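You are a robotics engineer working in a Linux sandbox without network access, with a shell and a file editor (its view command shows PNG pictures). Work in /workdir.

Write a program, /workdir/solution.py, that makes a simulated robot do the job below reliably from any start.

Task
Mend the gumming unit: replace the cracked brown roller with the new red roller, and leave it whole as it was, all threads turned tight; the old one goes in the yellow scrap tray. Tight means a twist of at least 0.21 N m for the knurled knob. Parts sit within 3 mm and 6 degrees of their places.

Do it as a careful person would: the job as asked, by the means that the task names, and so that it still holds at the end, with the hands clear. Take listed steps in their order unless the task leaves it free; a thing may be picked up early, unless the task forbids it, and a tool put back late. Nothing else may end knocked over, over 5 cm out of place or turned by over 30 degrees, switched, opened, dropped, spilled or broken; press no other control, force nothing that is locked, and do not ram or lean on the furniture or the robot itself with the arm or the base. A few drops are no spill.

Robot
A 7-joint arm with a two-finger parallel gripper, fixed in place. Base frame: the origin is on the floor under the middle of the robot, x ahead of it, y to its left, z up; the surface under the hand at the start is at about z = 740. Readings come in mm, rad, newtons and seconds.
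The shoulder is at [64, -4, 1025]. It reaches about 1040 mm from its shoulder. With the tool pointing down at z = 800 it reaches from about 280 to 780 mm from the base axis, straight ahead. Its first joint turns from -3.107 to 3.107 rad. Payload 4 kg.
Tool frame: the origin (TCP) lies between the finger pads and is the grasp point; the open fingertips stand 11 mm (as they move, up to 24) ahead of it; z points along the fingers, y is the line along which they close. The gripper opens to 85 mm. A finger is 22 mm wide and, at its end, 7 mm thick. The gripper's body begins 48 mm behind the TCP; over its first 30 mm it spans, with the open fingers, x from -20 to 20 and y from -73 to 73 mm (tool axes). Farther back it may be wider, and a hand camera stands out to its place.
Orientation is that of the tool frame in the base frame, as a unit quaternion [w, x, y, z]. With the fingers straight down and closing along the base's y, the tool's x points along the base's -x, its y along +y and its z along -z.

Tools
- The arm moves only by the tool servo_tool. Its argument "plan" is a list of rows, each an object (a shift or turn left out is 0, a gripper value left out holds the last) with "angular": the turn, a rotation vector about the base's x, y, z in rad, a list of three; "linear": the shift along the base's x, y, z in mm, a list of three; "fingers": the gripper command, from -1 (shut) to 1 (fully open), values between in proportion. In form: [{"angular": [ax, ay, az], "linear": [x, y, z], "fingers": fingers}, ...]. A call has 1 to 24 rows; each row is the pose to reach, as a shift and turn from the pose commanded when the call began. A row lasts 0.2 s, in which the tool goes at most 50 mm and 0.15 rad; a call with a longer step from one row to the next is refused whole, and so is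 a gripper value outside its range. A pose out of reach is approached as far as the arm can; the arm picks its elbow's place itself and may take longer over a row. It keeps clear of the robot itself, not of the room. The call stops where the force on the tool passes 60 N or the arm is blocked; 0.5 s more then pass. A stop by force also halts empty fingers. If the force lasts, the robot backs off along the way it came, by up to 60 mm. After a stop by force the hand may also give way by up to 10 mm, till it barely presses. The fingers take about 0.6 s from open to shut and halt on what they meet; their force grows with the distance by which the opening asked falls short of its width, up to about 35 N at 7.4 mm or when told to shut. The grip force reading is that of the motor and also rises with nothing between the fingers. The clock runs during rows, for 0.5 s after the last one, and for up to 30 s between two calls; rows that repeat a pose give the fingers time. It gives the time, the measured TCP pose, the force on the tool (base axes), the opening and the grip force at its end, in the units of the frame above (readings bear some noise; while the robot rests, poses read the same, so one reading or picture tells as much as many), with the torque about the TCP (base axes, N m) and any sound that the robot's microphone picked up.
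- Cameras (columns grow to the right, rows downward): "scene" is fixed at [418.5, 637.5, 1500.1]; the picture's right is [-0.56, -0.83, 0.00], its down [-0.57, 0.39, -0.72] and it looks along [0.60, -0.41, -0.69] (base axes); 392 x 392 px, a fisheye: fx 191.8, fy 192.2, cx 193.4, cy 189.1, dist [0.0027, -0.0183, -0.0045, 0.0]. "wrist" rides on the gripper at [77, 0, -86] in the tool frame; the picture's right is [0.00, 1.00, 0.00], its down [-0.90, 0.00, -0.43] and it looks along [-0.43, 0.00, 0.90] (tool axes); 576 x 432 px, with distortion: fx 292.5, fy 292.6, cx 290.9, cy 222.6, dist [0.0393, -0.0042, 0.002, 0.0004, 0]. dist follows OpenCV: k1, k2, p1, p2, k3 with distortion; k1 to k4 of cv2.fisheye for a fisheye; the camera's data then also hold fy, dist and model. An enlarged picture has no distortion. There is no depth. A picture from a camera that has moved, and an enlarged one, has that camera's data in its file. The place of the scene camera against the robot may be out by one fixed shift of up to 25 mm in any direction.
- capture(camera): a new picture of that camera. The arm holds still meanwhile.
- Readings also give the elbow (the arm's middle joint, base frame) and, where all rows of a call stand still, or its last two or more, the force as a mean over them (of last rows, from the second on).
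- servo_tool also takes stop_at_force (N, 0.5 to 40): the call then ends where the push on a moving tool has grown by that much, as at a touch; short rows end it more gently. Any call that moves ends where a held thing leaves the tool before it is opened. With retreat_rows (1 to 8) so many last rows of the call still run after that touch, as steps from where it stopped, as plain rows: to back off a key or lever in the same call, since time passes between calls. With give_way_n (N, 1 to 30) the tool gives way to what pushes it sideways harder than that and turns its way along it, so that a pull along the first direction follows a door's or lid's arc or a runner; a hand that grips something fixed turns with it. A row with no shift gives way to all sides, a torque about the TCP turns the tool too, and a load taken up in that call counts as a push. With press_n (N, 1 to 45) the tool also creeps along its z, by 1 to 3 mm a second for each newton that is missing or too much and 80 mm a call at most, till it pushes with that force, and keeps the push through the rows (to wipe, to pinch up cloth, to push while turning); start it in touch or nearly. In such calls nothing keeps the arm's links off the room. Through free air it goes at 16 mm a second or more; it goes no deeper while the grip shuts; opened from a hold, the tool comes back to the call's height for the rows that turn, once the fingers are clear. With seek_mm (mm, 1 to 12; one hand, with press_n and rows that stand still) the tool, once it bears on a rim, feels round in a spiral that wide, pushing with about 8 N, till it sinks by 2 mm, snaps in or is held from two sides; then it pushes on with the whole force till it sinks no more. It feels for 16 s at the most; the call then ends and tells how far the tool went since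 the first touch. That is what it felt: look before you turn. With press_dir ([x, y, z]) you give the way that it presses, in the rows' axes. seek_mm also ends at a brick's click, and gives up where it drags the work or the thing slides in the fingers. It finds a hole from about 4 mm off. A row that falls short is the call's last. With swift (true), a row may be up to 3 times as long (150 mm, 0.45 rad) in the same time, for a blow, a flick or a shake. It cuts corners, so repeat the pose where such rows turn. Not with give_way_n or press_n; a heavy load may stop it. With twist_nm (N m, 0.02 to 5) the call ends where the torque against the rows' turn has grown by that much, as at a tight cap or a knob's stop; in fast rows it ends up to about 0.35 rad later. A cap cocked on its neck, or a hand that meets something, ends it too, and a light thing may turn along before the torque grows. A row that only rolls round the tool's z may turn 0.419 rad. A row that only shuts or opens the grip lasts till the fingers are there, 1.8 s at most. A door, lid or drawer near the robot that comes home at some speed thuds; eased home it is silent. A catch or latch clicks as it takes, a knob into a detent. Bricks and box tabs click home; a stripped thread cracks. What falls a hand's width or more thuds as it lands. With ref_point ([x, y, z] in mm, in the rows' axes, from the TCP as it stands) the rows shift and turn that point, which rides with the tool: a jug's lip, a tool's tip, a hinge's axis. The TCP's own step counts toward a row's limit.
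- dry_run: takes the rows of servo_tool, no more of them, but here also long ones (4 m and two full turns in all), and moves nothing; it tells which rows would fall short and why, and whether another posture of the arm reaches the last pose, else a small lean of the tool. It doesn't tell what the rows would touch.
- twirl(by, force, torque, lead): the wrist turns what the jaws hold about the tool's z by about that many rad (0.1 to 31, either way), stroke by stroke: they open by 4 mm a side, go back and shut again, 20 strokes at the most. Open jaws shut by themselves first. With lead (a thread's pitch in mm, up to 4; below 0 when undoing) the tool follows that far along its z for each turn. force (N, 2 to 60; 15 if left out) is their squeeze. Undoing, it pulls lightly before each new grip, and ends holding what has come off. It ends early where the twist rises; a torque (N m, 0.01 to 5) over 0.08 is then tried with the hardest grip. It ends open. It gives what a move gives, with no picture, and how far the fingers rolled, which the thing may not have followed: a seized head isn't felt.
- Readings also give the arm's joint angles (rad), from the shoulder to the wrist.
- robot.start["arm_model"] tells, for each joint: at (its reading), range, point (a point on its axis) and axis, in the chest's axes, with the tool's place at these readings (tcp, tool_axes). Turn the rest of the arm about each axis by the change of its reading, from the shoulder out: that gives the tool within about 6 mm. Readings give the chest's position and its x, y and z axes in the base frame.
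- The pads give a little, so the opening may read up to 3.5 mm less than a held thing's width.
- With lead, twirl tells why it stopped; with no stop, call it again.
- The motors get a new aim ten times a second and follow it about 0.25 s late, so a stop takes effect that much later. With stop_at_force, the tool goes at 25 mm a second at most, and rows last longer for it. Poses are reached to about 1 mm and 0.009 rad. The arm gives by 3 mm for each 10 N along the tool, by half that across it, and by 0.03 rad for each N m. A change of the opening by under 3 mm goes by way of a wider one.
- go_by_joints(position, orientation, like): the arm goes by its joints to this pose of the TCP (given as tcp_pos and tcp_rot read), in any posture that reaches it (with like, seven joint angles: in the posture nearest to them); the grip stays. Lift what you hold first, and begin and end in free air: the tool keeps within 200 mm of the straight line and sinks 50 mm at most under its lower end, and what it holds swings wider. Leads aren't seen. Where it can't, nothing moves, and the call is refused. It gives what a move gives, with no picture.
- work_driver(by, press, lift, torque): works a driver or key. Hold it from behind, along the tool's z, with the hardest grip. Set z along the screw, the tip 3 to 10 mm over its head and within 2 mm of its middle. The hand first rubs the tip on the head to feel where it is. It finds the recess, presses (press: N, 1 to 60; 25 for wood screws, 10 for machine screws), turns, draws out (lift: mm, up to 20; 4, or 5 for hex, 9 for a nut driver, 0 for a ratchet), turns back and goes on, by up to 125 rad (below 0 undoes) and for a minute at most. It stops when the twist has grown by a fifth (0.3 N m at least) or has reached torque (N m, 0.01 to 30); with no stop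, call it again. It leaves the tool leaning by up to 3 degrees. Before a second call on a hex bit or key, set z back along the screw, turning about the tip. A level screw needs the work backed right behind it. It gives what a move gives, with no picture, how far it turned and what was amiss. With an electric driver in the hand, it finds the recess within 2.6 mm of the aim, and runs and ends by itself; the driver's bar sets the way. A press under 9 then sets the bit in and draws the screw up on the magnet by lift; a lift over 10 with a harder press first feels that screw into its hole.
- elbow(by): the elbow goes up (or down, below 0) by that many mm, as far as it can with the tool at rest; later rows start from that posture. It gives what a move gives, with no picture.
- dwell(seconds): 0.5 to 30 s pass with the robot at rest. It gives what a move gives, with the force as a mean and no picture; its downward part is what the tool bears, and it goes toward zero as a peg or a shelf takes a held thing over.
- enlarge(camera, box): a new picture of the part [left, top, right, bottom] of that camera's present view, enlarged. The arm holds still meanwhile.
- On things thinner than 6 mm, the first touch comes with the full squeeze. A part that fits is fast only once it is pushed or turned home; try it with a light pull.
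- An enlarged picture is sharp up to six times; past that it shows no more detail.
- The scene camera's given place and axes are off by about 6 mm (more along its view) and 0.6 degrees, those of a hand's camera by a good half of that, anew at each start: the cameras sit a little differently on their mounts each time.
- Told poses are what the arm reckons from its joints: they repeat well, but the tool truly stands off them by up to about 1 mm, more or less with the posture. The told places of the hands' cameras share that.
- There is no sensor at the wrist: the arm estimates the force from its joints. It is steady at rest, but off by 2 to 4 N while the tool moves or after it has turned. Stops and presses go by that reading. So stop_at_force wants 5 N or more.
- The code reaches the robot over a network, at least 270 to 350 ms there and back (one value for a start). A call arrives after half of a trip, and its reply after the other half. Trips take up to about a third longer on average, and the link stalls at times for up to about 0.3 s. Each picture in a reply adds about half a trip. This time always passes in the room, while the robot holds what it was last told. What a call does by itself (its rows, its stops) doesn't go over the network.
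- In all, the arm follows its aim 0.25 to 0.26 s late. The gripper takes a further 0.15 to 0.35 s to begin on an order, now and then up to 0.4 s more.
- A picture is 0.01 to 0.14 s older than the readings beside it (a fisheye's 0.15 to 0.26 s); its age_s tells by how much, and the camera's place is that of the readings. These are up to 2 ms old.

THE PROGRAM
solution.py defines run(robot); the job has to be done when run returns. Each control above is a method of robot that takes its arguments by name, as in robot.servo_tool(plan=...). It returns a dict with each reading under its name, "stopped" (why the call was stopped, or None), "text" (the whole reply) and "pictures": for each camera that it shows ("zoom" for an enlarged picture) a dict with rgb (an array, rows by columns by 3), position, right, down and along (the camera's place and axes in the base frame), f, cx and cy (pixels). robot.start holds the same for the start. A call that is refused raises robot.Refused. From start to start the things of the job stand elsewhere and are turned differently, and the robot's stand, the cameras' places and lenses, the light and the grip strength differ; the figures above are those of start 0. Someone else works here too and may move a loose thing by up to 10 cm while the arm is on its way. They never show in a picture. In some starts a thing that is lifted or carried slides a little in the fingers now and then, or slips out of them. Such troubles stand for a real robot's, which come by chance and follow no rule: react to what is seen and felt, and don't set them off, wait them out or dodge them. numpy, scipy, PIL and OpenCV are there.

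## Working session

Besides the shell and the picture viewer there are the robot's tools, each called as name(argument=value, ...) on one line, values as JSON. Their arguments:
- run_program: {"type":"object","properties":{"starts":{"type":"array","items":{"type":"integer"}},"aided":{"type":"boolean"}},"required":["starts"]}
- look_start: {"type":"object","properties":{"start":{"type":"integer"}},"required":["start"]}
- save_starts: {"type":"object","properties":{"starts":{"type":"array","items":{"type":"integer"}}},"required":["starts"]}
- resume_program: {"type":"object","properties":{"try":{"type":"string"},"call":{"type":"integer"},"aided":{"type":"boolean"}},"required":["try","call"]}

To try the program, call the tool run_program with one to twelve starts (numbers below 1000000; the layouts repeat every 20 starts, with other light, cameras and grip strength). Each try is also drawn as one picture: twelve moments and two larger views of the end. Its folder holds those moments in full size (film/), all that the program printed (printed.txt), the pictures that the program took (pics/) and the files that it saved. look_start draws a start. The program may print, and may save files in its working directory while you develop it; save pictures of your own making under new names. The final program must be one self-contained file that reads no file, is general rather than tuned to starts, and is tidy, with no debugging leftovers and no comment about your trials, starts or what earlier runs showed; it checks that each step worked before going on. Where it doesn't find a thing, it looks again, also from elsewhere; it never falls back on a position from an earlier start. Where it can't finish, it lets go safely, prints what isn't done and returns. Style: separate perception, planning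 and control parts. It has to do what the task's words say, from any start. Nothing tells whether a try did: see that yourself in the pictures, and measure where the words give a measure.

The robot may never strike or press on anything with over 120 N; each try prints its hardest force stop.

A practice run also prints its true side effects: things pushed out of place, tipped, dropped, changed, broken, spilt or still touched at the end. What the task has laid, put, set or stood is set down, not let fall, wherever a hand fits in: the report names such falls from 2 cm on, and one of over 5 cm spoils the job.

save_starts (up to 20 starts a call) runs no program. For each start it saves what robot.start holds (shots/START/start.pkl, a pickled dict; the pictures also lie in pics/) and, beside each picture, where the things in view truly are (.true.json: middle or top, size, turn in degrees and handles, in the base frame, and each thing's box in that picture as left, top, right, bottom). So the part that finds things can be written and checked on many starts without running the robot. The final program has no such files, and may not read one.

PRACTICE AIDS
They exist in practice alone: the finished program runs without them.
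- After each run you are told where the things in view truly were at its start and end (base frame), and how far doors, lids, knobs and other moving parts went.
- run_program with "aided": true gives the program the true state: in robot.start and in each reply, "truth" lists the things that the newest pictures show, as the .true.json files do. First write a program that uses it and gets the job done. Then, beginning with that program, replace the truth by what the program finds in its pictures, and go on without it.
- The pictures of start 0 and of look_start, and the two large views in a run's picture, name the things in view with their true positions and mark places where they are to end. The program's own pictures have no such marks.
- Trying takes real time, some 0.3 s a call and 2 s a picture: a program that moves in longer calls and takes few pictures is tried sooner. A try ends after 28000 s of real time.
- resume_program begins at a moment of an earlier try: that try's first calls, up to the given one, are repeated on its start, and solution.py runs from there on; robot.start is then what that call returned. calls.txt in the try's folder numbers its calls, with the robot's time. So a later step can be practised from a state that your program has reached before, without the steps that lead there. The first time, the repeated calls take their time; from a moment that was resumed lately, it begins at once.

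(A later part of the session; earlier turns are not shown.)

```bash
cd /workdir; cat src/p3_planning* src/p4_control*
```

```text
# ======================================================================================
# Planning: reach, viewpoints, grasps and free places on the bench
# ======================================================================================

SHOULDER = np.array([60.0, 0.0, 1025.0])
REACH = (275.0, 708.0)          # of the wrist from the shoulder
ROLL_STEP = 16.0                # how far a fingertip can roll a roller in one go
CRUISE = 165.0                  # TCP over the bench: whatever it holds passes over the unit


def azimuth_of(point):
    return np.arctan2(point[1] - SHOULDER[1], point[0] - SHOULDER[0])


def wrist_of(tool):
    return tool((0, 0, -WRIST_BACK))


def outward(pose):
    """Of the two directions along the pose's x, the one that points away from the robot."""
    azimuth = azimuth_of(pose.p)
    return azimuth + wrap(2 * (pose.yaw - azimuth)) / 2


def strain(tool):
    """How awkward a tool pose is for the arm, there and at cruising height above it; infinite out of reach."""
    spans = [np.linalg.norm(wrist_of(pose) - SHOULDER) for pose in (tool, tool.at_height(BENCH_Z + CRUISE))]
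    twist = abs(wrap(heading_of(tool.R) - azimuth_of(wrist_of(tool))))
    margin = min(min(spans) - REACH[0], REACH[1] - max(spans))
    return np.inf if margin < 0 or twist > 2.6 else (twist / 2) ** 2 + 2 * max(0, 1 - margin / 40)


def viewpoint(target, distance, heading, pitch, above_axis=0.25):
    """The tool pose that shows the target from a distance, above the picture's middle and so clear of the fingers."""
    R = stance(heading, pitch)
    sight = CAMERA_MOUNT((0, -distance * np.sin(above_axis), distance * np.cos(above_axis)))
    tool = Pose(np.asarray(target) - R @ sight, R)
    arm = wrist_of(tool) - SHOULDER
    out = np.hypot(*arm[:2])
    allowed = np.clip(out, REACH[0], np.sqrt((REACH[1] - 15) ** 2 - arm[2] ** 2))
    return tool.shifted(np.r_[arm[:2] * (allowed / out - 1), 0])


def sweep_view(azimuth):
    return Pose(SHOULDER + (470 * np.cos(azimuth), 470 * np.sin(azimuth), 135), stance(azimuth, 0.4))


def survey_view(frame):
    return viewpoint(Pose.level(frame.p, outward(frame))((-50, 0, 0)), 520, outward(frame), 0.3, 0.12)


def lookouts(centre, azimuth):
    """Wide views: of the bench round the centre, if there is one, and then of all the bench within reach."""
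    if centre is not None:
        around = Pose.level((*centre[:2], BENCH_Z), azimuth_of(centre))
        for shift, distance in (((0, 0), 400), ((-70, 0), 520), ((0, 200), 450), ((0, -200), 450)):
            yield viewpoint(around((*shift, 0)), distance, around.yaw, 0.3, 0.15)
    for angle in sorted(np.arange(-2, 3) * 0.65, key=lambda angle: abs(angle - azimuth / 2)):
        yield sweep_view(angle)


def calibration_views(frame):
    """Tool poses that show the unit from three sides and each of its ends from near by, with the span to be shown."""
    ahead = outward(frame)
    views = [((0, 0, 80), 300, -1.57, 0.0), ((0, -CHEEK_Y, 90), 180, 0, 0.3), ((0, 0, 80), 280, 0, 0.0),
             ((0, CHEEK_Y, 90), 180, 0, 0.0), ((0, 0, 80), 300, 1.57, 0.3)]
    return [(viewpoint(frame(target), distance, ahead + heading, pitch), frame(target), 200 if distance > 200 else 65)
            for target, distance, heading, pitch in views]


def inspection_views(point):
    """Tool poses that show a point slantwise from the left and from the right."""
    tools = [viewpoint(point, 290, azimuth_of(point) + side * 1.1, 0.0, 0.1) for side in SIDES]
    return [tool.at_height(max(tool.p[2], BENCH_Z + CRUISE)) for tool in tools]


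def hand_clears(tool, opening, obstacles, margin):
    body = Body(hand(opening), tool)
    wire = body.wire()
    near = [obstacle for obstacle in obstacles if np.linalg.norm(obstacle.pose.p - tool.p) < 450]
    return all(min(obstacle.distance(wire).min(), body.distance(obstacle.wire()).min()) >= margin for obstacle in near)


def low_points(grasp, tool):
    """Those points of the open hand that come near the bench, in the axes of the thing that it takes there."""
    points = Body(hand(grasp.opening), tool).wire()[::5]
    return points[points[:, 2] < 42]


def choose_grasp(scene, part, grasps, target=None):
    """The grasp that suits where the part is, and the target if there is one; or None. It keeps the part's way round."""
    source = scene.pose_of(part)

    def cost(grasp):
        arrivals = (strain(target.turned(yaw) @ grasp.after) + (yaw != 0) for yaw in part.kind.turns) if target else [0]
        return strain(source @ grasp.pose) + min(arrivals) + grasp.cost + 5 * part.missed.count(grasp)

    for grasp in sorted(grasps, key=cost):
        if cost(grasp) < np.inf and (part.place or hand_clears(source @ grasp.pose, grasp.opening, scene.others(part), 2)):
            return grasp
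    return None


def choose_tip(scene, part, room_at):
    """A grasp for tipping a fallen part where it lies, or None."""
    body = part.kind.at(part.pose)

    def has_room(grasp):
        points = part.pose(low_points(grasp, grasp.pose))
        return grasp not in part.missed and strain(part.pose @ grasp.pose) < 1.5 \
            and (room_at(points[body.distance(points) > 25]) > 0).all()

    return choose_grasp(scene, part, [grasp for grasp in part.kind.tips if has_room(grasp)]) if scene.lies_free(part) else None


def choose_roll(scene, part, room_at):
    """For a roller that lies beside something: the shut hand's pose on top of it, and the way to roll it; or None."""
    pose, obstacles = part.pose.levelled(), scene.others(part)
    top = pose.p + UP * (ROLLER_RADIUS + fingertip(0))
    tool = min((Pose(top, stance(pose.yaw + heading)) for heading in ACROSS), key=strain)
    if pose.p[2] > scene.bench + ROLLER_RADIUS + 4 or strain(tool) == np.inf or not hand_clears(tool, 0, obstacles, 2):
        return None
    options = []
    for side in SIDES:
        way = side * pose.R[:, 1]
        room = room_at(pose([(x, side * 65, 0) for x in range(-100, 101, 25)]))
        outline = part.kind.at(pose.shifted(2 * ROLL_STEP * way)).wire()
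        if (room > 0).mean() > 0.7 and all(body.distance(outline).min() > 5 for body in obstacles):
            options.append((room.mean(), way))
    return (tool, max(options, key=lambda option: option[0])[1]) if options else None


def choose_pull(scene, part, room_at):
    """For a roller that is hemmed in: a grasp near its end, and the shift that brings its middle there; or None."""
    obstacles = scene.others(part)
    for grasp in sorted(END_GRASPS, key=lambda g: g.cost + strain(part.pose @ g.pose) + 5 * part.missed.count(g)):
        way = part.pose.levelled().R[:, 0] * np.sign(grasp.pose.p[0])
        shift = way * (abs(grasp.pose.p[0]) + 30)
        tools = [part.pose.shifted(shift * share) @ grasp.pose for share in (0, 0.5, 1)]
        track = part.pose.p + 130 * way + np.outer(np.linspace(0.2, 1, 9), shift - 19 * way)
        if (room_at(track) > 0).all() and all(strain(tool) < np.inf for tool in tools) \
                and all(hand_clears(tool, grasp.opening, obstacles, 2) for tool in tools):
            return grasp, shift
    return None


def choose_turn(kind, target, grip):
    """The turn about the vertical with which a held part is best set at the target."""
    return min(kind.turns, key=lambda yaw: strain(target.turned(yaw) @ grip.inverse()) + (yaw != 0))


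def choose_spot(scene, part, room_at, grasps):
    """A place on the bare bench where one of the grasps can set the part down and its next step can begin, or None."""
    kind = grasps[0].tips_to or part.kind
    ahead = Pose.level(scene.frame.pose.p, outward(scene.frame.pose))
    wish = part.spot.p if part.spot else ahead((-150, 1.4 * ahead.local(scene.frame.pose(part.seat.p))[1], 0))
    taken = scene.others(part) + [other.kind.at(other.spot) for other in scene.parts if other.spot and other is not part]
    grid = ahead([(u, v, kind.rest) for u in range(-240, 30, 10) for v in range(-420, 421, 10)])
    uses = [[(tool, grasp.opening, low_points(grasp, tool)) for grasp, tool in choices]
            for choices in ([(g, g.after) for g in grasps], [(g, g.pose) for g in kind.tips or kind.grasps])]

    def usable(pose, tool, opening, low):
        return strain(pose @ tool) < 1.5 and room_at(pose(low)).min() > 6 and hand_clears(pose @ tool, opening, taken, 12)

    options = []
    square = (scene.frame.pose @ part.seat).yaw
    for cost, yaw in ((0, 0), (40, np.pi / 2), (40, -np.pi / 2), (60, np.pi)):
        pose = Pose.level((0, 0, 0), square + yaw)
        outline = kind.at(pose).wire()[::3]
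        for point in grid[room_at(grid[:, None] + outline).min(axis=1) > 28]:
            options.append((np.linalg.norm(point - wish) + cost, pose.shifted(point), outline + point))
    for _, pose, outline in sorted(options, key=lambda option: option[0]):
        if all(body.distance(outline).min() > 32 for body in taken) \
                and all(any(usable(pose, *use) for use in choices) for choices in uses):
            return pose
    return None


# ======================================================================================
# Control: moving the arm and pointing its camera
# ======================================================================================

STILL = np.zeros(3)


class Trouble(Exception):
    """A step did not work."""


class Arm:
    """Absolute moves on top of the robot's relative ones."""

    def __init__(self, robot):
        self.robot, self.reading = robot, robot.start
        self.aim, self.aim_samples = self.pose, 1
        self.load = 0.0     # the opening at which it holds a part, or 0

    @property
    def pose(self):
        w, x, y, z = self.reading["tcp_rot"]
        return Pose(self.reading["tcp_pos"], Rotation.from_quat([x, y, z, w]).as_matrix())

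    @property
    def opening(self):
        return self.reading["gripper_width"]

    @property
    def wrist_joint(self):
        return self.reading["joint angles"][6]

    def forget_aim(self):
        self.aim, self.aim_samples = self.pose, 1

    def servo(self, steps, **options):
        """Runs steps of (shift, turn, opening or None) from the present aim; tells whether they ran to the end."""
        plan = [{"linear": [float(v) for v in shift], "angular": [float(v) for v in angle]} for shift, angle, _ in steps]
        for row, (_, _, opening) in zip(plan, steps):
            if opening is not None:
                row["fingers"] = float(np.clip(opening / 42.5 - 1, -1, 1))
        self.reading = self.robot.servo_tool(plan=plan, **options)
        shift, angle, _ = steps[-1]
        goal = Pose(self.aim.p + shift, turn(angle) @ self.aim.R)
        stopped = self.reading["stopped"]
        arrived = not stopped and np.linalg.norm(goal.p - self.pose.p) < 5 and \
            np.linalg.norm(turn_vector(goal.R @ self.pose.R.T)) < 0.05
        if arrived:
            self.aim = goal
        elif stopped and "row's line" in stopped and np.linalg.norm(shift) > 0 and np.linalg.norm(angle) < 0.02:
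            line = shift / np.linalg.norm(shift)
            self.aim = self.aim.shifted(line * ((self.pose.p - self.aim.p) @ line))
        else:
            self.forget_aim()
        if self.load and (self.opening < self.load - 6 or "left the tool" in (stopped or "")):
            self.load = 0.0
            raise Trouble("it slipped out of the fingers")
        return arrived

    def move(self, goal, step=45.0, opening=None, settle=0, **options):
        """A straight move, turning the way round that the wrist allows; tells whether it arrived."""
        start = self.aim
        free = azimuth_of(wrist_of(goal)) - azimuth_of(wrist_of(start)) - self.wrist_joint
        swing = free + wrap(heading_of(goal.R) - heading_of(start.R) - free)
        lean = turn_vector(turn(-UP * swing) @ goal.R @ start.R.T)
        turning = abs(swing) + np.linalg.norm(lean)
        count = int(np.ceil(max(np.linalg.norm(goal.p - start.p) / step, turning / 0.14, 1)))
        path = [Pose(start.p + t * (goal.p - start.p), turn(UP * swing * t) @ turn(lean * t) @ start.R)
                for t in np.linspace(0, 1, count + 1)[1:]] + [goal] * settle
        rows = 20 if turning > 2.8 else 24
        for first in range(0, len(path), rows):
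            steps = [(pose.p - self.aim.p, turn_vector(pose.R @ self.aim.R.T), opening)
                     for pose in path[first:first + rows]]
            if not self.servo(steps, **options):
                return False
        return True

    def fly(self, goal, opening=None, step=45.0, settle=2):
        """A move through free air. There the readings also tell where the aim really is."""
        if not self.move(goal, step, opening, settle) and (self.reading["stopped"] or not self.move(goal, step, opening, 2)):
            raise Trouble(f"the arm did not reach {goal.p.round()} ({self.reading['stopped']})")
        if settle:
            self.aim_samples += 1
            gain = 1 / min(self.aim_samples, 3)
            self.aim = Pose(self.aim.p + gain * (self.pose.p - self.aim.p),
                            turn(gain * turn_vector(self.pose.R @ self.aim.R.T)) @ self.aim.R)

    def rise(self):
        if self.aim.p[2] < BENCH_Z + CRUISE - 4:
            self.fly(self.aim.at_height(BENCH_Z + CRUISE), step=30, settle=0)

    def travel(self, goal, opening=None):
        """Up to cruising height, across, and down to the goal."""
        self.rise()
        if goal.p[2] < BENCH_Z + CRUISE - 4:
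            self.fly(goal.at_height(BENCH_Z + CRUISE), opening, settle=0)
        self.fly(goal, opening)

    def feel(self, goal, force, step, near=0.0):
        """A slow move that ends at a touch; gives the distance left. A touch farther off than near is tried again."""
        left = np.inf
        for _ in range(6):
            if self.move(goal, step, stop_at_force=force):
                return 0.0
            before, left = left, float(np.linalg.norm(goal.p - self.pose.p))
            if left < near or before - left < 1.0:
                break
        return left

    def grip(self, opening):
        self.load = 0.0
        self.servo([(STILL, STILL, opening)] * 2)

    def roll(self, angle, **options):
        """Turns the upright tool about its axis, anticlockwise from above; tells whether it went all the way."""
        angles = np.linspace(0, angle, int(abs(angle) / 0.41) + 2)[1:]
        return self.servo([(STILL, self.aim.R[:, 2] * -a, None) for a in angles], **options)

    def regrip(self, point, wrist_joint, opening):
        """Opens, takes the TCP to the point, winds the wrist to that joint angle and shuts again."""
        self.load = 0.0
        shift, axis, angle = point - self.aim.p, -self.aim.R[:, 2], wrist_joint - self.wrist_joint
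        turns = [axis * a for a in np.linspace(0, angle, int(abs(angle) / 0.41) + 2)]
        self.servo([(STILL, STILL, opening)] + [(shift, vector, opening) for vector in turns + turns[-1:]]
                   + [(shift, turns[-1], 0)] * 2)

    def twirl(self, angle, torque):
        """Tightens what is between the fingers; gives how far they rolled and whether they met that torque."""
        self.load = 0.0
        self.reading = self.robot.twirl(by=angle, force=30, torque=torque, lead=THREAD_PITCH)
        self.forget_aim()
        return abs(float(self.reading["fingers rolled"])), "torque asked" in (self.reading["stopped"] or "")

    def unwind(self, goal):
        """Goes to the goal with the elbow up and the wrist in the middle of its range."""
        x, y, z, w = (float(v) for v in Rotation.from_matrix(goal.R).as_quat())
        like = [float(azimuth_of(goal.p)), 0.3, 0.0, 1.5, 0.0, 1.2, 0.0]
        for _ in range(2):
            try:
                self.reading = self.robot.go_by_joints(position=goal.p.tolist(), orientation=[w, x, y, z], like=like)
                return self.forget_aim()
            except self.robot.Refused:
                self.fly(goal)


class Eyes:
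    """Points the wrist camera, and keeps the scene up to date with what it shows."""

    def __init__(self, arm, scene):
        self.arm, self.scene = arm, scene
        lens = arm.robot.start["pictures"]["wrist"]
        self.focal, self.centre = lens["f"], np.array([lens["cx"], lens["cy"]])
        self.told_mount, self.mount_error = arm.pose.inverse() @ camera_pose(lens), Pose()
        self.just_found = None      # the thing whose place has been searched out last

    def shoot(self, points=None, margin=0.0):
        """A picture, enlarged to what it shows of the points and a margin round them."""
        low, high = np.zeros(2), PICTURE_SIZE
        if points is not None:
            local = (self.arm.pose @ self.told_mount @ self.mount_error).local(points)
            depth = np.maximum(local[:, 2:], 30)
            pixels, rim = self.centre + self.focal * local[:, :2] / depth, self.focal * margin / depth
            low, high = (np.clip(v, 0, PICTURE_SIZE) for v in ((pixels - rim).min(0), (pixels + rim).max(0)))
            size = PICTURE_SIZE * np.clip(((high - low) / PICTURE_SIZE).max(), 0.22, 1)
            low = np.clip((low + high - size) / 2, 0, PICTURE_SIZE - size)
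            high = low + size
        box = [int(round(v)) for v in (*low, *high)]
        picture = self.arm.robot.enlarge(camera="wrist", box=box)["pictures"]["zoom"]
        told = camera_pose(picture)
        return View(picture, told @ self.mount_error, told @ self.told_mount.inverse(), self.arm.opening)

    def outline(self, thing, around=None, span=np.inf):
        """Points on the thing as it is thought to be, within a span of some point."""
        scene = self.scene
        pose = self.arm.pose @ scene.grip if thing is scene.held else scene.pose_of(thing)
        points = np.vstack([body.wire() for body in placed(scene.model(thing), pose)])
        return points if around is None else points[np.linalg.norm((points - around)[:, :2], axis=1) < span]

    def shoot_seat(self, part):
        """A picture of a part's seat, and of the part in the hand above it."""
        scene = self.scene
        points = self.outline(scene.frame, scene.frame.pose(part.seat.p), 200 if part.kind is ROLLER_KIND else 90)
        return self.shoot(np.vstack([points, self.outline(part)]) if scene.held else points, 8)

    def update(self, view, thing):
        """Corrects the pose of a thing that is about where it is thought to be; tells whether it is."""
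        scene = self.scene
        spread = (3, 2, 2, 0, 0, 0) if thing.place else thing.kind.doubt
        least = FAIR_SUPPORT if thing in (self.just_found, scene.tray) else GOOD_SUPPORT
        fit = measure([view], scene, thing, scene.pose_of(thing), spread, least=least)
        if fit and thing.place:
            thing.place = scene.frame.pose.inverse() @ fit.pose
        elif fit:
            thing.pose = fit.pose
        return bool(fit)

    def update_grip(self, view):
        self.scene.grip = measure_grip(view, self.scene) or self.scene.grip

    def follow(self, part):
        """Looks at a part from where the hand is, and for it if it is not there; tells whether it was there."""
        frame = self.scene.frame
        view = self.shoot_seat(part) if part.place else self.shoot(self.outline(part), 14)
        if part.place and not self.update(view, frame):
            self.search(frame)
        elif not self.update(view, part):
            self.search_part(part)
        else:
            return True
        return False

    def inspect(self, part, sighting):
        """Looks from two sides at what seemed to be the part; tells whether it is."""
        views = []
        for tool in inspection_views(sighting.p):
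            self.arm.travel(tool)
            views.append(self.shoot(part.kinds[0].at(sighting).wire(), 22))
        found = identify(views, self.scene, part, sighting)
        if found:
            part.kind = found[0]
            self.scene.put(part, found[1])
        return bool(found)

    def search(self, thing, first=None):
        """Looks for a thing from one place after another."""
        scene = self.scene
        thing.pose, thing.place = scene.pose_of(thing), None
        known = thing.pose or scene.frame.pose
        tools = lookouts(known.p if known else None, azimuth_of(self.arm.aim.p))
        refuted = []
        for tool in [first, *tools] if first else tools:
            self.arm.travel(tool, None if scene.held else 85)
            for pose in sightings(self.shoot(), scene, thing)[:3]:
                if thing not in scene.parts:
                    thing.pose, self.just_found = pose, thing
                    return
                if sum(np.linalg.norm(pose.p - point) < 15 for point in refuted) < 2 and self.inspect(thing, pose):
                    self.just_found = thing
                    return
                refuted.append(pose.p)
        raise Trouble(f"the {thing.name} is nowhere to be seen")

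    def search_part(self, part):
        """Looks for a part that has fallen or been moved, and first for the unit, which may have moved with it."""
        scene = self.scene
        part.pose, part.place, scene.lost = scene.pose_of(part), None, part
        self.search(scene.frame)
        self.search(part)
        scene.lost = None

    def calibrate(self):
        """Finds the camera's true place on the hand, and the unit's on the bench, from views all round the unit."""
        scene = self.scene
        views = []
        for tool, target, span in calibration_views(scene.frame.pose):
            self.arm.travel(tool)
            views.append(self.shoot(self.outline(scene.frame, target, span), 14))
        model, pose, error = scene.model(scene.frame), scene.frame.pose.at_height(BENCH_Z), self.mount_error
        for share in (1, 0.3):
            fit = fit_edges(views, model, pose, share * np.array((9, 9, 1.5, 0, 0, 0.02)),
                            mount_spread=share * np.array((5, 5, 10, 0.012, 0.012, 0.012)))
            pose, error = fit.pose, error @ fit.mount_shift
            for view in views:
                view.camera = view.camera @ fit.mount_shift
        if min(EdgeSamples(view, placed(model, pose), ()).support() for view in views) < FAIR_SUPPORT:
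            raise Trouble("the views of the unit do not agree")
        scene.frame.pose, scene.bench, self.mount_error = pose, pose.p[2], error

    def survey(self):
        """Looks over the unit and the bench before it; gives the map of the room there."""
        scene = self.scene
        self.arm.travel(survey_view(scene.frame.pose), None if scene.held else 85)
        view = self.shoot()
        if not measure([view], scene, scene.frame, scene.frame.pose, (3, 3, 3, 0, 0, 0.01), least=GOOD_SUPPORT):
            self.search(scene.frame, survey_view(scene.frame.pose))
            self.arm.travel(survey_view(scene.frame.pose))
            view = self.shoot()
        return TopView(view, scene.bench, scene.screens(scene.frame, view) if scene.held else ()).room_map()
```

```bash
cd /workdir; cat src/p5_job*; cat dev/tail.py
```

```text
# ======================================================================================
# Control: the job, step by step
# ======================================================================================

STROKE = 4.7                                    # rad per grip on a knob
TWISTS = (0.36, 0.36, 0.36, 0.3, 0.3, 0.3)      # N m, for each go at tightening: the wrist's estimate is rough
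SEATED_GAP = 2.5                                # mm over its goal at which a part that bears counts as home
NUDGES = ((0, 0), (0, 0), (1, 0), (-1, 0), (0, 1), (0, -1))     # mm, for each try at a seat


class Job:
    def __init__(self, robot):
        self.arm, self.scene = Arm(robot), Scene()
        self.eyes = Eyes(self.arm, self.scene)

    # ---- picking up

    def home_in(self, part, grasp):
        """Brings the open hand just over the grasp, looking on the way; tells whether the part was where expected."""
        arm, scene, cruise = self.arm, self.scene, BENCH_Z + CRUISE
        low = (scene.pose_of(part) @ grasp.pose).p[2] + 44
        arm.travel((scene.pose_of(part) @ grasp.pose).at_height(max(low, cruise)), grasp.opening)
        if not self.eyes.follow(part):
            return False
        if low > cruise - 25:
            return True
        tool = scene.pose_of(part) @ grasp.pose
        arm.fly(tool.at_height(cruise), settle=0)
        arm.fly(tool.raised(44))
        return self.eyes.follow(part)

    def close_on(self, part, grasp):
        """Goes down from just over the grasp and shuts the fingers; gives the part's pose in the tool's axes."""
        arm = self.arm
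        tool = self.scene.pose_of(part) @ grasp.pose
        part.missed.append(grasp)
        arm.fly(tool.at_height(arm.aim.p[2]), settle=0)
        left = arm.feel(tool, force=7, step=5, near=3)
        if left > 4:
            raise Trouble("the fingers met something on the way down")
        if left:
            arm.move(arm.aim.raised(1.5))
        arm.grip(0)
        if not grasp.width - 4.5 < arm.opening < grasp.width + 2.5:
            raise Trouble(f"the fingers shut to {arm.opening} mm, not on the part")
        part.missed.clear()
        return grasp.pose.raised(arm.aim.p[2] - tool.p[2]).inverse()

    def lift(self, part, grasp):
        """From just over the grasp: takes hold, undoes a knob from its stud, and lifts the part to cruising height."""
        arm, scene = self.arm, self.scene
        grip = self.close_on(part, grasp)
        if part.place and part.kind is KNOB_KIND:
            self.unscrew(part)
            grasp = KNOB_KIND.grasps[0]
            grip = Pose(grip.p, grasp.pose.R.T)
        start, source, place = arm.aim, scene.pose_of(part), part.place
        way_out = max(part.kind.entry - place.p[2], 0) + 6 if place else 8
        arm.load, scene.held, scene.grasp, scene.grip = arm.opening, part, grasp, grip
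        part.pose, part.place = source, None
        if arm.feel(start.raised(way_out), force=12, step=4) > 1:
            arm.move(start, step=3)
            scene.held, part.place = None, place
            raise Trouble("it does not come free")
        scene.grip, part.kind = grip @ grasp.tilt, grasp.tips_to or part.kind
        arm.rise()

    def roll_clear(self, part, tool, way):
        """Rolls a roller over the bench under the shut fingertips."""
        arm = self.arm
        tool = tool.shifted(-way * ROLL_STEP / 2)
        arm.travel(tool.raised(15), 0)
        for _ in range(2):
            arm.fly(tool.raised(8), settle=0)
            if not arm.feel(tool.raised(-6), force=6, step=1.6, near=10):
                break
            arm.fly(arm.aim.raised(-2), settle=0)
            arm.feel(arm.aim.shifted(2 * ROLL_STEP * way), force=15, step=4)
            arm.fly(arm.aim.raised(10), settle=0)
            tool = tool.shifted(ROLL_STEP * way)

    def pull_clear(self, part, grasp, shift):
        """Draws a roller along its axis by one end."""
        if self.home_in(part, grasp):
            self.close_on(part, grasp)
            self.arm.feel(self.arm.aim.shifted(shift + 1.0 * UP), force=15, step=5)
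            self.arm.grip(grasp.opening)

    def make_room(self, part):
        """Gets a roller out of a place too narrow for a grasp at its middle."""
        room = self.eyes.survey()
        for choose, clear in ((choose_roll, self.roll_clear), (choose_pull, self.pull_clear)):
            plan = choose(self.scene, part, room)
            if plan:
                clear(part, *plan)
                part.missed.clear()
                return self.eyes.search_part(part)
        part.missed.clear()
        raise Trouble("there is no room for the hand")

    def set_right(self, part):
        """Tips a fallen part a quarter turn toward upright, or first takes it where there is room for that."""
        scene, room = self.scene, self.eyes.survey()
        grasp = choose_tip(scene, part, room) or choose_grasp(scene, part, part.kind.grasps)
        spot = grasp and choose_spot(scene, part, room, [grasp])
        if not spot:
            raise Trouble("there is no room to set it upright")
        if self.home_in(part, grasp):
            self.lift(part, grasp)
            self.set_down(part, None, spot)

    def take(self, part, target):
        """Picks a part up the right way up, with a grasp that suits the target."""
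        for _ in range(8):
            grasp = part.upright and choose_grasp(self.scene, part, part.kind.grasps, target)
            if part.kind is ROLLER_KIND and (not grasp or len(part.missed) > 1):
                self.make_room(part)
            elif not grasp:
                self.set_right(part)
            elif self.home_in(part, grasp):
                return self.lift(part, grasp)
        raise Trouble("it is never where it was seen")

    # ---- setting down

    def align(self, part, base, place):
        """Brings the held part over a place on the base (frame, tray, or None for the bench); gives the part's goal."""
        arm, scene, eyes = self.arm, self.scene, self.eyes

        def goal():
            return base.pose @ place if base else place

        for _ in range(5):
            hover = (goal() @ scene.grip.inverse()).at_height(BENCH_Z + CRUISE)
            arm.travel(hover)
            if base is scene.frame:
                view = eyes.shoot_seat(part)
            else:
                view = eyes.shoot(np.vstack([eyes.outline(thing) for thing in (part, base) if thing]), 12)
            eyes.update_grip(view)
            if base and not eyes.update(view, base):
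                eyes.search(base)
                continue
            error = hover.inverse() @ (goal() @ scene.grip.inverse()).at_height(hover.p[2])
            if base is not scene.frame or np.linalg.norm(error.p) < 2.5 and np.linalg.norm(turn_vector(error.R)) < 0.04:
                return goal()
        raise Trouble("it does not keep still")

    def lower(self, goal, clear, near):
        """Lowers the held part: freely to one height over the goal, then with care, and from the other height gently.

        Gives the height over the goal at which it bears.
        """
        arm = self.arm
        tool = goal @ self.scene.grip.inverse()
        arm.fly(tool.at_height(arm.aim.p[2]), settle=0)
        if arm.aim.p[2] > tool.p[2] + clear:
            arm.fly(tool.raised(clear), step=25)
        blocked = near < clear and arm.feel(tool.raised(near), force=8, step=5)
        for force in () if blocked else (5.5, 11):
            if not arm.feel(tool.raised(-9), force=force, step=1.6, near=np.inf):
                raise Trouble("there is nothing under it")
            if arm.pose.p[2] < tool.p[2] + SEATED_GAP:
                break
        return arm.pose.p[2] - tool.p[2]

    def let_go(self):
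        arm, scene = self.arm, self.scene
        scene.held.pose, scene.held = (arm.pose @ scene.grip).levelled(), None
        arm.grip(scene.grasp.opening)

    def back_off(self):
        self.arm.fly(self.arm.aim.raised(20), step=10, settle=0)

    def set_down(self, part, base, place):
        """Sets the held part on the bench or in the tray, and looks whether it stays."""
        goal = self.align(part, base, place)
        if self.lower(goal, clear=48, near=11) > 10:
            raise Trouble("something lies in its way")
        self.let_go()
        part.pose = part.pose.at_height(goal.p[2])
        self.back_off()
        self.arm.travel(self.arm.aim.at_height(BENCH_Z + CRUISE))
        self.eyes.follow(part)

    def insert(self, part):
        """Lowers the held part into its seat and lets go; a knob comes to rest on the start of its thread."""
        scene = self.scene
        place = part.seat.raised(THREAD_LENGTH if part.kind is KNOB_KIND else 0)
        turned = place.turned(choose_turn(part.kind, scene.frame.pose @ place, scene.grip))
        clear = part.kind.entry - place.p[2] + 4
        for nudge in NUDGES:
            goal = self.align(part, scene.frame, turned.shifted((*nudge, 0)))
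            if scene.has_slid():
                raise Trouble("it has slid in the fingers")
            gap = self.lower(goal, clear, clear)
            if gap < SEATED_GAP:
                self.let_go()
                part.place = place
                return
            self.arm.feel(self.arm.aim.raised(clear - gap), force=12, step=4)
        self.eyes.search(scene.frame)
        raise Trouble("it does not go into its seat")

    # ---- knobs

    def turn_knob(self, centre, strokes, direction):
        """Turns the knob under the TCP's place centre up (1) or down (-1); gives the TCP's place after that."""
        arm, grasp = self.arm, KNOB_KIND.grasps[0]
        for _ in range(strokes):
            arm.regrip(centre, -direction * STROKE / 2, grasp.opening)
            if not grasp.width - 4.5 < arm.opening < grasp.width + 2.5:
                raise Trouble("the knob is not between the fingers")
            if not arm.roll(direction * STROKE, **({"twist_nm": 0.45} if direction < 0 else {})):
                break
            centre = centre + UP * direction * THREAD_PITCH * STROKE / (2 * np.pi)
        return centre

    def unscrew(self, knob):
        """Undoes the gripped knob until a light pull lifts it."""
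        arm = self.arm
        centre = arm.aim.p
        top = centre + UP * max(0, THREAD_LENGTH - (knob.place.p[2] - knob.seat.p[2]))
        strokes = int(np.ceil(((top - centre)[2] / THREAD_PITCH + 0.6) * 2 * np.pi / STROKE))
        for _ in range(4):
            centre = self.turn_knob(centre, strokes, 1)
            if arm.feel(arm.aim.at_height(top[2] + 4), force=6, step=1.5) == 0:
                return
            centre, strokes = top - UP * 2, 3
        raise Trouble("it does not come off its thread")

    def screw_home(self, knob):
        """Runs the knob between the open fingers down its thread, and tightens it until it gives no more."""
        arm, grasp = self.arm, KNOB_KIND.grasps[0]
        centre = self.scene.frame.pose(knob.seat.p + grasp.pose.p)
        height = np.clip(knob.place.p[2] - knob.seat.p[2], 0, THREAD_LENGTH)
        arm.fly(Pose(centre + UP * height, stance(heading_of(arm.aim.R))), settle=0)
        centre = self.turn_knob(arm.aim.p, int((height / THREAD_PITCH - 0.5) * 2 * np.pi / STROKE), -1)
        arm.grip(grasp.opening)
        arm.roll(-arm.wrist_joint)
        arm.fly(Pose(centre, stance(heading_of(arm.aim.R))), settle=0)
        met_before = False
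        for twist in TWISTS:
            rolled, met = arm.twirl(2 * np.pi, twist)
            if met and met_before and rolled < 1.0:
                knob.place = knob.seat
                return
            met_before = met
        raise Trouble("it does not come tight")

    # ---- steps

    def prepare(self):
        arm, scene, eyes = self.arm, self.scene, self.eyes
        start = sweep_view(np.clip(azimuth_of(arm.aim.p), -1.3, 1.3))
        arm.fly(arm.aim.at_height(start.p[2]), opening=85, settle=0)
        arm.unwind(start)
        eyes.search(scene.frame, start)
        eyes.calibrate()
        for thing in (scene.tray, scene.new):
            eyes.search(thing, survey_view(scene.frame.pose))
        if not choose_grasp(scene, scene.new, ROLLER_KIND.grasps):
            self.make_room(scene.new)
        room = eyes.survey()
        for part in (scene.upper, *scene.keepers, *scene.knobs):
            part.spot = choose_spot(scene, part, room, part.kind.grasps)

    def lay_down(self):
        """Sets whatever is in the hand on the bench."""
        scene = self.scene
        spot = choose_spot(scene, scene.held, self.eyes.survey(), [scene.grasp])
        if spot is None:
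            raise Trouble("there is no room for it on the bench")
        self.set_down(scene.held, None, spot)

    def park(self, part):
        """Takes a part out of the unit and lays it on the bench."""
        scene = self.scene
        if scene.held:
            self.lay_down()
        if not part.upright and not scene.lies_free(part):
            self.set_right(part)
        if not scene.lies_free(part):
            spot = choose_spot(scene, part, self.eyes.survey(), part.kind.grasps)
            if spot is None:
                raise Trouble("there is no room for it on the bench")
            self.take(part, spot)
            self.set_down(part, None, spot.turned(choose_turn(part.kind, spot, scene.grip)))
        if not scene.lies_free(part):
            raise Trouble("it does not lie clear of the unit")
        part.spot = None

    def scrap(self):
        """Puts the old roller in the tray, unless it lies there."""
        scene, part = self.scene, self.scene.old
        place = Pose((0, 0, TRAY_FLOOR + ROLLER_RADIUS))
        self.eyes.search(scene.tray)
        if not scene.held and not part.place:
            self.eyes.search(part)
        if scene.held or not scene.in_tray(part):
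            if not scene.held:
                self.take(part, scene.tray.pose @ place)
            self.set_down(part, scene.tray, place.turned(choose_turn(part.kind, scene.tray.pose @ place, scene.grip)))
        if not scene.in_tray(part):
            raise Trouble("it is not lying in the tray")

    def fit(self, part):
        """Puts a part in its seat, screws it home if it is a knob, and checks that it sits there."""
        scene = self.scene
        on_thread = part.place and part.kind is KNOB_KIND and part.place.p[2] < part.seat.p[2] + THREAD_LENGTH + 2.5
        if on_thread:
            grasp = choose_grasp(scene, part, part.kind.grasps)
            if not self.home_in(part, grasp):
                raise Trouble("it has been moved")
            self.close_on(part, grasp)
            self.arm.grip(grasp.opening)
        elif not self.is_seated(part):
            if not scene.held:
                self.take(part, scene.frame.pose @ part.seat)
            self.insert(part)
        if part.kind is KNOB_KIND:
            self.screw_home(part)
        self.back_off()
        self.check_seated(part)

    def is_seated(self, part):
        limit = (2.5, 2.5, 1.5 if part.kind is KNOB_KIND else 2.5)
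        return bool(part.place) and (np.abs(part.place.p - part.seat.p) < limit).all() and part.place.tilt < 0.08

    def check_seated(self, part):
        for _ in range(3):
            if part.place:
                tool = min((self.scene.pose_of(part) @ grasp.pose for grasp in part.kind.grasps), key=strain)
                self.arm.travel(tool.at_height(max(tool.p[2] + 44, BENCH_Z + CRUISE)))
                if self.eyes.follow(part):
                    break
        if not self.is_seated(part):
            raise Trouble("it does not sit in its place")

    def steps(self):
        scene = self.scene
        outer = (*scene.knobs, *scene.keepers, scene.upper)
        return [("find the unit, the red roller and the tray", self.prepare),
                *((f"take off the {part.name}", partial(self.park, part)) for part in outer),
                ("put the brown roller in the scrap tray", self.scrap),
                *((f"fit the {part.name}", partial(self.fit, part)) for part in (scene.new, *outer[::-1])),
                ("see that the brown roller is still in the scrap tray", self.scrap)]

    # ---- when a step goes wrong

    def get_clear(self):
        """Notes a part that has fallen, and gets the hand back into free air."""
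        arm, scene = self.arm, self.scene
        if scene.held and not arm.load:
            scene.held.pose = (arm.pose @ scene.grip).levelled().at_height(scene.bench)
            scene.held, scene.lost = None, scene.held
        elif not scene.held:
            arm.grip(max(arm.opening + 12, 30))
        arm.rise()

    def recover(self):
        scene = self.scene
        self.get_clear()
        if scene.lost:
            self.eyes.search_part(scene.lost)
        if scene.held and (scene.grasp.tips_to or not scene.held.upright or scene.has_slid()):
            self.lay_down()

    def attempt(self, name, step, tries=8):
        """Tries a step several times; tells whether it was done."""
        for count in range(tries):
            try:
                if count:
                    self.recover()
                step()
                return True
            except (Trouble, self.arm.robot.Refused) as trouble:
                print(f"{name}: {trouble}")
        return False

    def withdraw(self):
        self.scene.lost = None
        self.get_clear()
        if self.scene.held:
            self.lay_down()
        self.arm.move(self.arm.aim.at_height(BENCH_Z + 300))


def run(robot):
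    job = Job(robot)
    steps = job.steps()
    while steps and job.attempt(*steps[0]):
        steps.pop(0)
    job.attempt("withdraw", job.withdraw, tries=2)
    print("Not done: " + "; ".join(name for name, _ in steps) if steps else "The unit is mended.")


# ---- development logging
import pickle as _pk, time as _tm, os as _os, traceback as _tb
np.set_printoptions(precision=2,suppress=True,linewidth=200)
_L=open('log.txt','w'); _V=[]; _T=[0.0]; _truth=[[]]; _J=[None]; _plan=[None]; _rng=[None]; _N=[0]; _S={}; _step=[0]
def _log(*a): _L.write('%6.1f '%_T[0]+' '.join(map(str,a))+'\n'); _L.flush()
def _ps(p): return '%s r%s'%(p.p.round(2),(turn_vector(p.R)*1000).round(0))
class _R:
    def __init__(s,r): s.r=r; s.start=r.start; s.Refused=r.Refused
    def __getattr__(s,n):
        def f(**k):
            j=_J[0]; drop=False; _N[0]+=1
            if n=='servo_tool' and j and j.arm.load and _plan[0] is not None:
                rows=len(k['plan'])
                if _plan[0]<rows:
                    drop=True; i=_plan[0]; _plan[0]=None; pl=[dict(r) for r in k['plan']]; pl=(pl+[dict(pl[-1]) for _ in range(4)])[:min(i+4,24)]
                    for r in pl[min(i,20):]: r['fingers']=float(min(1,(j.arm.load+8)/42.5-1))
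                    k=dict(plan=pl); _log('INJECT drop of',j.scene.held.name,'row',i,'of',rows)
                else: _plan[0]-=rows
            try:
                o=getattr(s.r,n)(**k)
                if drop: _N[0]+=1; o=s.r.servo_tool(plan=[dict(fingers=-1)]*2); o['stopped']='the held thing left the tool'
            except s.Refused as e: _log('REFUSED',n,e); raise
            if 'truth' in o: _truth[0]=o['truth']
            if 'time' in o:
                _T[0]=o['time']
                ex=[x for x in o['text'].split('\n') if x.split(':')[0] not in('time','tcp_pos','tcp_rot','force','moment','gripper_width','grasp_force','joint angles','elbow','chest position','chest axes',"joints allow a turn about the tool's z of") and 'mean force' not in x]
                last=k['plan'][-1] if 'plan' in k else {}
                _log('  >',n[:5],len(k.get('plan',[])),np.round(last.get('linear',[]),1),np.round(last.get('angular',[]),2),{a:b for a,b in k.items() if a in('stop_at_force','twist_nm')} or '','->',o['tcp_pos'],'F',o['force'],'Mz',o['moment'][2],'w',o['gripper_width'],'j3/7',o['joint angles'][2],o['joint angles'][6],[x.replace('the force on the tool changed by as much as was asked','TOUCH').split('; the commanded')[0][:150] for x in ex] or '')
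            return o
        return f
_View0=View.__init__
def _vi(s,picture,camera,tool,opening):
    _View0(s,picture,camera,tool,opening); s.id=len(_V)
    _V.append(dict(jpg=cv2.imencode('.jpg',np.asarray(picture['rgb'])[...,::-1],[1,95])[1],f=s.focal,cx=s.centre[0],cy=s.centre[1],cam=(camera.p,camera.R),tool=(tool.p,tool.R),opening=opening,t=_T[0],fits=[],truth=_truth[0]))
View.__init__=_vi
_fit0=fit_edges; _names={id(FRAME):'FRAME',id(ROLLER):'ROLLER',id(KEEPER):'KEEPER',id(KNOB):'KNOB',id(TRAY):'TRAY'}
def fit_edges(views,model,guess,spread,screens=(),mount_spread=(0,)*6):
    f=_fit0(views,model,guess,spread,screens,mount_spread); B=lambda bs:[(_names[id(b.solids)],b.pose.p,b.pose.R) for b in bs]
    for v in views[:2]: _V[v.id]['fits'].append(dict(model=B(model),guess=(guess.p,guess.R),spread=spread,screens=B(screens),pose=(f.pose.p,f.pose.R),support=f.support))
    _log('  fit v%d'%views[0].id,_names[id(model[0].solids)],'up%.0f'%(f.pose.R@model[0].pose.R)[2,2],'sup %.2f'%f.support,'at',f.pose.p,'yaw %.3f'%f.pose.yaw,'d',_ps(guess.inverse()@f.pose),('mount '+_ps(f.mount_shift)) if any(mount_spread) else '')
    return f
def _near(p,name):
    key={'knob':'knob','keeper':'keeper','roller':name}[name.split()[-1]]
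    ts=[t for t in _truth[0] if key in t['name'] and 'centre' in t]
    t=min(ts,key=lambda t:np.linalg.norm(t['centre']-p),default=None)
    return t and (t['centre'],t['yaw'],t.get('tilt'))
def _wrap(cls,name):
    g=getattr(cls,name)
    def f(s,*a,**k):
        _log(name.upper(),*[x.name if isinstance(x,Thing) else x for x in a if isinstance(x,(Thing,str))])
        if name=='attempt': _step[0]=a[0]
        if name in('attempt','recover'): _S[_N[0]]=_dump(s,name=='recover'); _log('STATE',_N[0])
        if name=='lift':
            _J[0]=s; _plan[0]=int(_rng[0].uniform(0,_DROPROWS)) if _rng[0].random()<_DROP.get(a[0].name.split()[-1],0)*(0.3 if len(a[0].__dict__.get('_dropped',[])) else 1) else None
            if _plan[0] is not None: a[0]._dropped=[1]
        if name=='screw_home' and _NOSCREW: s.arm.fly(s.arm.aim.raised(1)); a[0].seat=a[0].place; return
        try: o=g(s,*a,**k)
        except Trouble as e: _log('TROUBLE in',name,e); raise
        if name=='lower': _log('GAP %.2f'%o, s.scene.held.name)
        if name=='align': _log('GRIP',_ps((s.scene.grip@s.scene.grasp.after)),'aim-pose',_ps(s.arm.aim.inverse()@s.arm.pose))
        if name=='check_seated': _log('SEATED',a[0].name,a[0].place.p-a[0].seat.p)
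        if name=='inspect': _log('INSPECTED',o,a[0].name,'kind',a[0].kinds.index(a[0].kind),'seat' if a[0].place else '',o and (a[0].pose.p,round(np.degrees(a[0].pose.yaw)),round(a[0].pose.tilt,2)),'true',_near(a[1].p,a[0].name),'v%d'%(len(_V)-2))
        return o
    setattr(cls,name,f)
for _n in ('attempt','take','lift','make_room','roll_clear','pull_clear','set_right','lay_down','align','lower','insert','unscrew','screw_home','check_seated','recover'): _wrap(Job,_n)
for _n in ('search','inspect','calibrate','survey'): _wrap(Eyes,_n)
def _dump(j,rec):
    sc,e,P=j.scene,j.eyes,lambda p:p and (p.p,p.R)
    T=[sc.frame,sc.tray,*sc.parts]; I=lambda t:T.index(t) if t else None
    G=[g for k in sc.held.kinds for g in k.grasps+k.tips] if sc.held else []
    return dict(step=_step[0],rec=rec,things=[(t.kinds.index(t.kind),P(t.place),P(t.pose),P(t.spot),P(t.seat)) for t in T],bench=sc.bench,held=I(sc.held),lost=I(sc.lost),grip=P(sc.grip),grasp=G.index(sc.grasp) if G else None,
        eyes=(e.focal,e.centre,P(e.told_mount),P(e.mount_error)),aim=P(j.arm.aim),load=j.arm.load,reading={k:v for k,v in j.arm.reading.items() if k not in('pictures','truth','arm_model')})
def _resume(robot,d):
    j=Job.__new__(Job); robot.start=d['reading']; j.arm,j.scene=Arm(robot),Scene(); j.eyes=e=Eyes.__new__(Eyes); sc=j.scene; P=lambda p:p and Pose(*p)
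    T=[sc.frame,sc.tray,*sc.parts]; I=lambda i:None if i is None else T[i]
    for t,(k,*ps) in zip(T,d['things']): t.kind=t.kinds[k]; t.place,t.pose,t.spot,t.seat=map(P,ps)
    sc.bench,sc.held,sc.lost,sc.grip=d['bench'],I(d['held']),I(d['lost']),P(d['grip'])
    if sc.held: sc.grasp=[g for k in sc.held.kinds for g in k.grasps+k.tips][d['grasp']]
    e.arm,e.scene,e.just_found=j.arm,sc,None; e.focal,e.centre=d['eyes'][:2]; e.told_mount,e.mount_error=map(P,d['eyes'][2:]); j.arm.aim,j.arm.load=P(d['aim']),d['load']
    steps=j.steps(); steps=steps[[n for n,_ in steps].index(d['step']):][:_STEPS]
    if d['rec']: _step[0]=d['step']; j.attempt(d['step'],j.recover)
    while steps and j.attempt(*steps[0]): steps.pop(0)
    j.attempt('withdraw',j.withdraw,tries=2); print('left:',[n for n,_ in steps])
_run0=run; _RESUME=None; _STEPS=99
def run(robot):
    _rng[0]=np.random.default_rng(int(abs(sum(robot.start.get('tcp_pos',[0]))*10))+_SEED)
    try:
        if _RESUME:
            import base64; _N[0],d=_pk.loads(base64.b64decode(_RESUME)); _resume(_R(robot),d)
        else: _run0(_R(robot))
    except Exception: _log(_tb.format_exc()); raise
    finally: _pk.dump(_V,open('views.pkl','wb')); _pk.dump(_S,open('states.pkl','wb'))
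```

```bash
cd /workdir; cat dev/lib.py dev/vlib.py dev/sv.py dev/res.py; echo ------; cat dev/t13.py; echo -----; cat dev/t14.py; echo ----; cat dev/t15.py; ls runs; df -h . | tail -1
```

```text
import pickle,json,glob,time,sys,os
import numpy as np,cv2
from PIL import Image
for f in sorted(glob.glob('/workdir/src/p[0-3]*.py')): exec(compile(open(f).read(),f,'exec'))
np.set_printoptions(precision=2,suppress=True,linewidth=170)
def mkview(pic,cam,tool,op):
    v=View(pic,cam,tool,op); v.raw=np.asarray(pic['rgb']); v.told=cam; return v
def load(s):
    fs=glob.glob(f'/workdir/runs/01[67]_start{s}/views.pkl')
    if not fs: return None
    return {t[0]:mkview(t[1],camera_pose(t[1]),Pose(t[2],t[3]),t[4]) for t in pickle.load(open(fs[0],'rb'))}
def truth(s):
    T={}
    for c in ('scene','wrist'):
        for t in json.load(open(f'/workdir/shots/{s}/pics/000_{c}.true.json'))['things']: T[t['name']]=t
    return T
def unit_truth(s):
    b=truth(s)['blue roller']; return Pose.level([b['centre'][0],b['centre'][1],740],np.radians(b['yaw']+90))
def assembled():
    s=Scene(); return s.model(s.frame)
def overlay(view,bodies,screens=(),k=2,col=(255,0,255),im=None,raw=False):
    if im is None: im=cv2.resize(view.raw,None,fx=k,fy=k,interpolation=cv2.INTER_CUBIC)
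    if raw: px=view.project(np.vstack([b.edges(view.camera.p,1.5)[0] for b in bodies]))
    else: px=EdgeSamples(view,bodies,screens,limit=5000).pixels
    for p in px:
        q=(p+0.5)*k-0.5
        if abs(q).max()<5000: cv2.circle(im,(int(round(q[0]*4)),int(round(q[1]*4))),3,col,-1,cv2.LINE_AA,2)
    return im
def save(ims,name,w=2):
    ims=list(ims); H=max(i.shape[0] for i in ims); W=max(i.shape[1] for i in ims)
    ims=[np.pad(i,((0,H-i.shape[0]),(0,W-i.shape[1]),(0,0))) for i in ims]
    while len(ims)%w: ims.append(np.zeros_like(ims[0]))
    Image.fromarray(np.vstack([np.hstack(ims[i:i+w]) for i in range(0,len(ims),w)])).save(name)
exec(open('/workdir/dev/lib.py').read())
SOL={'FRAME':FRAME,'ROLLER':ROLLER,'KEEPER':KEEPER,'KNOB':KNOB,'TRAY':TRAY}
def rundir(r):
    return sorted(glob.glob(f'/workdir/runs/{r}'))[-1]
def views(r):
    V=pickle.load(open(rundir(r)+'/views.pkl','rb')); out=[]
    for d in V:
        rgb=cv2.imdecode(d['jpg'],1)[...,::-1].copy()
        v=mkview(dict(rgb=rgb,f=d['f'],cx=d['cx'],cy=d['cy']),Pose(*d['cam']),Pose(*d['tool']),d['opening'])
        v.t=d['t']; v.truth=d['truth']; v.fits=[]
        for f in d['fits']:
            B=lambda bs:[Body(SOL[n],Pose(p,R)) for n,p,R in bs]
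            v.fits.append(dict(model=B(f['model']),guess=Pose(*f['guess']),spread=f['spread'],screens=B(f['screens']),pose=Pose(*f['pose']),support=f['support'],name=f['model'][0][0]))
        out.append(v)
    return out
def show(v,k=1.5,label='',fits=True):
    im=cv2.resize(v.raw,None,fx=k,fy=k,interpolation=cv2.INTER_CUBIC)
    if fits:
        for f,c in zip(v.fits,[(255,0,255),(0,255,255),(255,255,0),(0,0,255),(255,128,0)]*9):
            im=overlay(v,placed(f['model'],f['pose']),f['screens'],k=k,col=c,im=im)
    cv2.putText(im,label+' t%.0f '%v.t+' '.join('%s %.2f'%(f['name'][:3],f['support']) for f in v.fits[:6]),(5,18),0,0.55,(255,255,255),2)
    return im
# usage: sv.py run ids... [-r raw] [-k scale] [-w cols]
exec(open('/workdir/dev/vlib.py').read())
a=sys.argv[1:]; raw='-r' in a; a=[x for x in a if x!='-r']; k=1.3; w=2
if '-k' in a: i=a.index('-k'); k=float(a[i+1]); del a[i:i+2]
if '-w' in a: i=a.index('-w'); w=int(a[i+1]); del a[i:i+2]
ims=[]; V=None
for x in a:
    if '_' in x: V=views(x); r=x
    else: ims.append(show(V[int(x)],k,r.replace('start','')+' v'+x,not raw))
save(ims,'/workdir/dev/o.png',min(w,len(ims)))
# usage: res.py RUN call ['settings']
import sys,pickle,base64,os
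os.system('/workdir/build.sh dev "%s"'%(sys.argv[3] if len(sys.argv)>3 else ''))
n=int(sys.argv[2]); S=pickle.load(open('/workdir/runs/%s/states.pkl'%sys.argv[1],'rb'))
open('/workdir/solution.py','a').write('_RESUME=%r\n'%base64.b64encode(pickle.dumps((n,S[n])))); print(S[n]['step'],S[n]['rec'],S[n]['reading']['time'])
------
from vlib import *
V=views(sys.argv[1]); ids=[int(a) for a in sys.argv[2:]] or [1,2,3,4,5]; vs=[V[i] for i in ids]
f=vs[0].fits[0]; model=f['model']; cams=[v.camera for v in vs]
for dz in (-14,-8,0,8):
  for zs in (0,1.5):
    for v,c in zip(vs,cams): v.camera=c.nudged([0,0,dz,0,0,0])
    pose=f['guess']; err=Pose((0,0,dz))
    for share in (1,.3):
        fit=fit_edges(vs,model,pose,share*np.array((9,9,zs,0,0,0.02)),mount_spread=share*np.array((5,5,10,.012,.012,.012)))
        pose=fit.pose; err=err@fit.mount_shift
        for v in vs: v.camera=v.camera@fit.mount_shift
    print(dz,zs,pose.p,err.p,turn_vector(err.R)*1000,np.array([EdgeSamples(v,placed(model,pose),()).support() for v in vs]),flush=True)
-----
from vlib import *
for r in sys.argv[1:]:
  V=views(r); vs=[v for v in V[:7] if v.focal>0][1:6]
  f=vs[0].fits[0]; model=f['model']; print(r)
  for v in vs:
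    fit=fit_edges([v],model,f['guess'],(9,9,12,0.03,0.03,0.02))
    print(fit.pose.p,(turn_vector(fit.pose.R)*1000).round(0),'%.2f'%fit.support,'tool',v.tool.p,'head %.2f'%heading_of(v.tool.R),'f',v.focal,v.centre, 'mount',(v.tool.inverse()@v.camera).p)
----
from vlib import *
V=views('023_start7'); model=V[1].fits[0]['model']; g=Pose((530,-90,740))
def one(n,v):
    fit=fit_edges([v],model,g,(9,9,12,0.0,0.0,0.02))
    print(n,fit.pose.p,'%.0f'%(fit.pose.yaw*1000),'%.2f'%fit.support,'tool',v.tool.p.round(0),'head %.2f'%heading_of(v.tool.R),'pitch %.2f'%np.arcsin(v.tool.R[2,0]),[t['centre'] for t in getattr(v,'truth',[]) if t['name']=='blue roller'],flush=True)
for i in (0,6,7,8,9,10,11,25,26,27,28,29,30,33,34,35): one(i,V[i])
for n,v in load(7).items(): one(n,v)
002_start1
003_start4
004_start4
005_start4
006_start4
007_start4
008_start4
009_start4
010_start4
014_start4
015_start4
016_start0
016_start1
016_start2
016_start3
016_start4
016_start5
016_start6
016_start7
016_start8
016_start9
017_start10
017_start11
017_start12
017_start13
017_start14
017_start15
017_start16
017_start17
017_start18
017_start19
018_start4
019_start0
019_start10
019_start13
019_start17
019_start3
019_start4
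020_start0
021_start10
021_start13
021_start2
021_start4
021_start5
021_start8
022_start2
023_start1
023_start11
023_start12
023_start14
023_start15
023_start6
023_start7
023_start9
/dev/vda        252G  3.0G   79G   4% /
```

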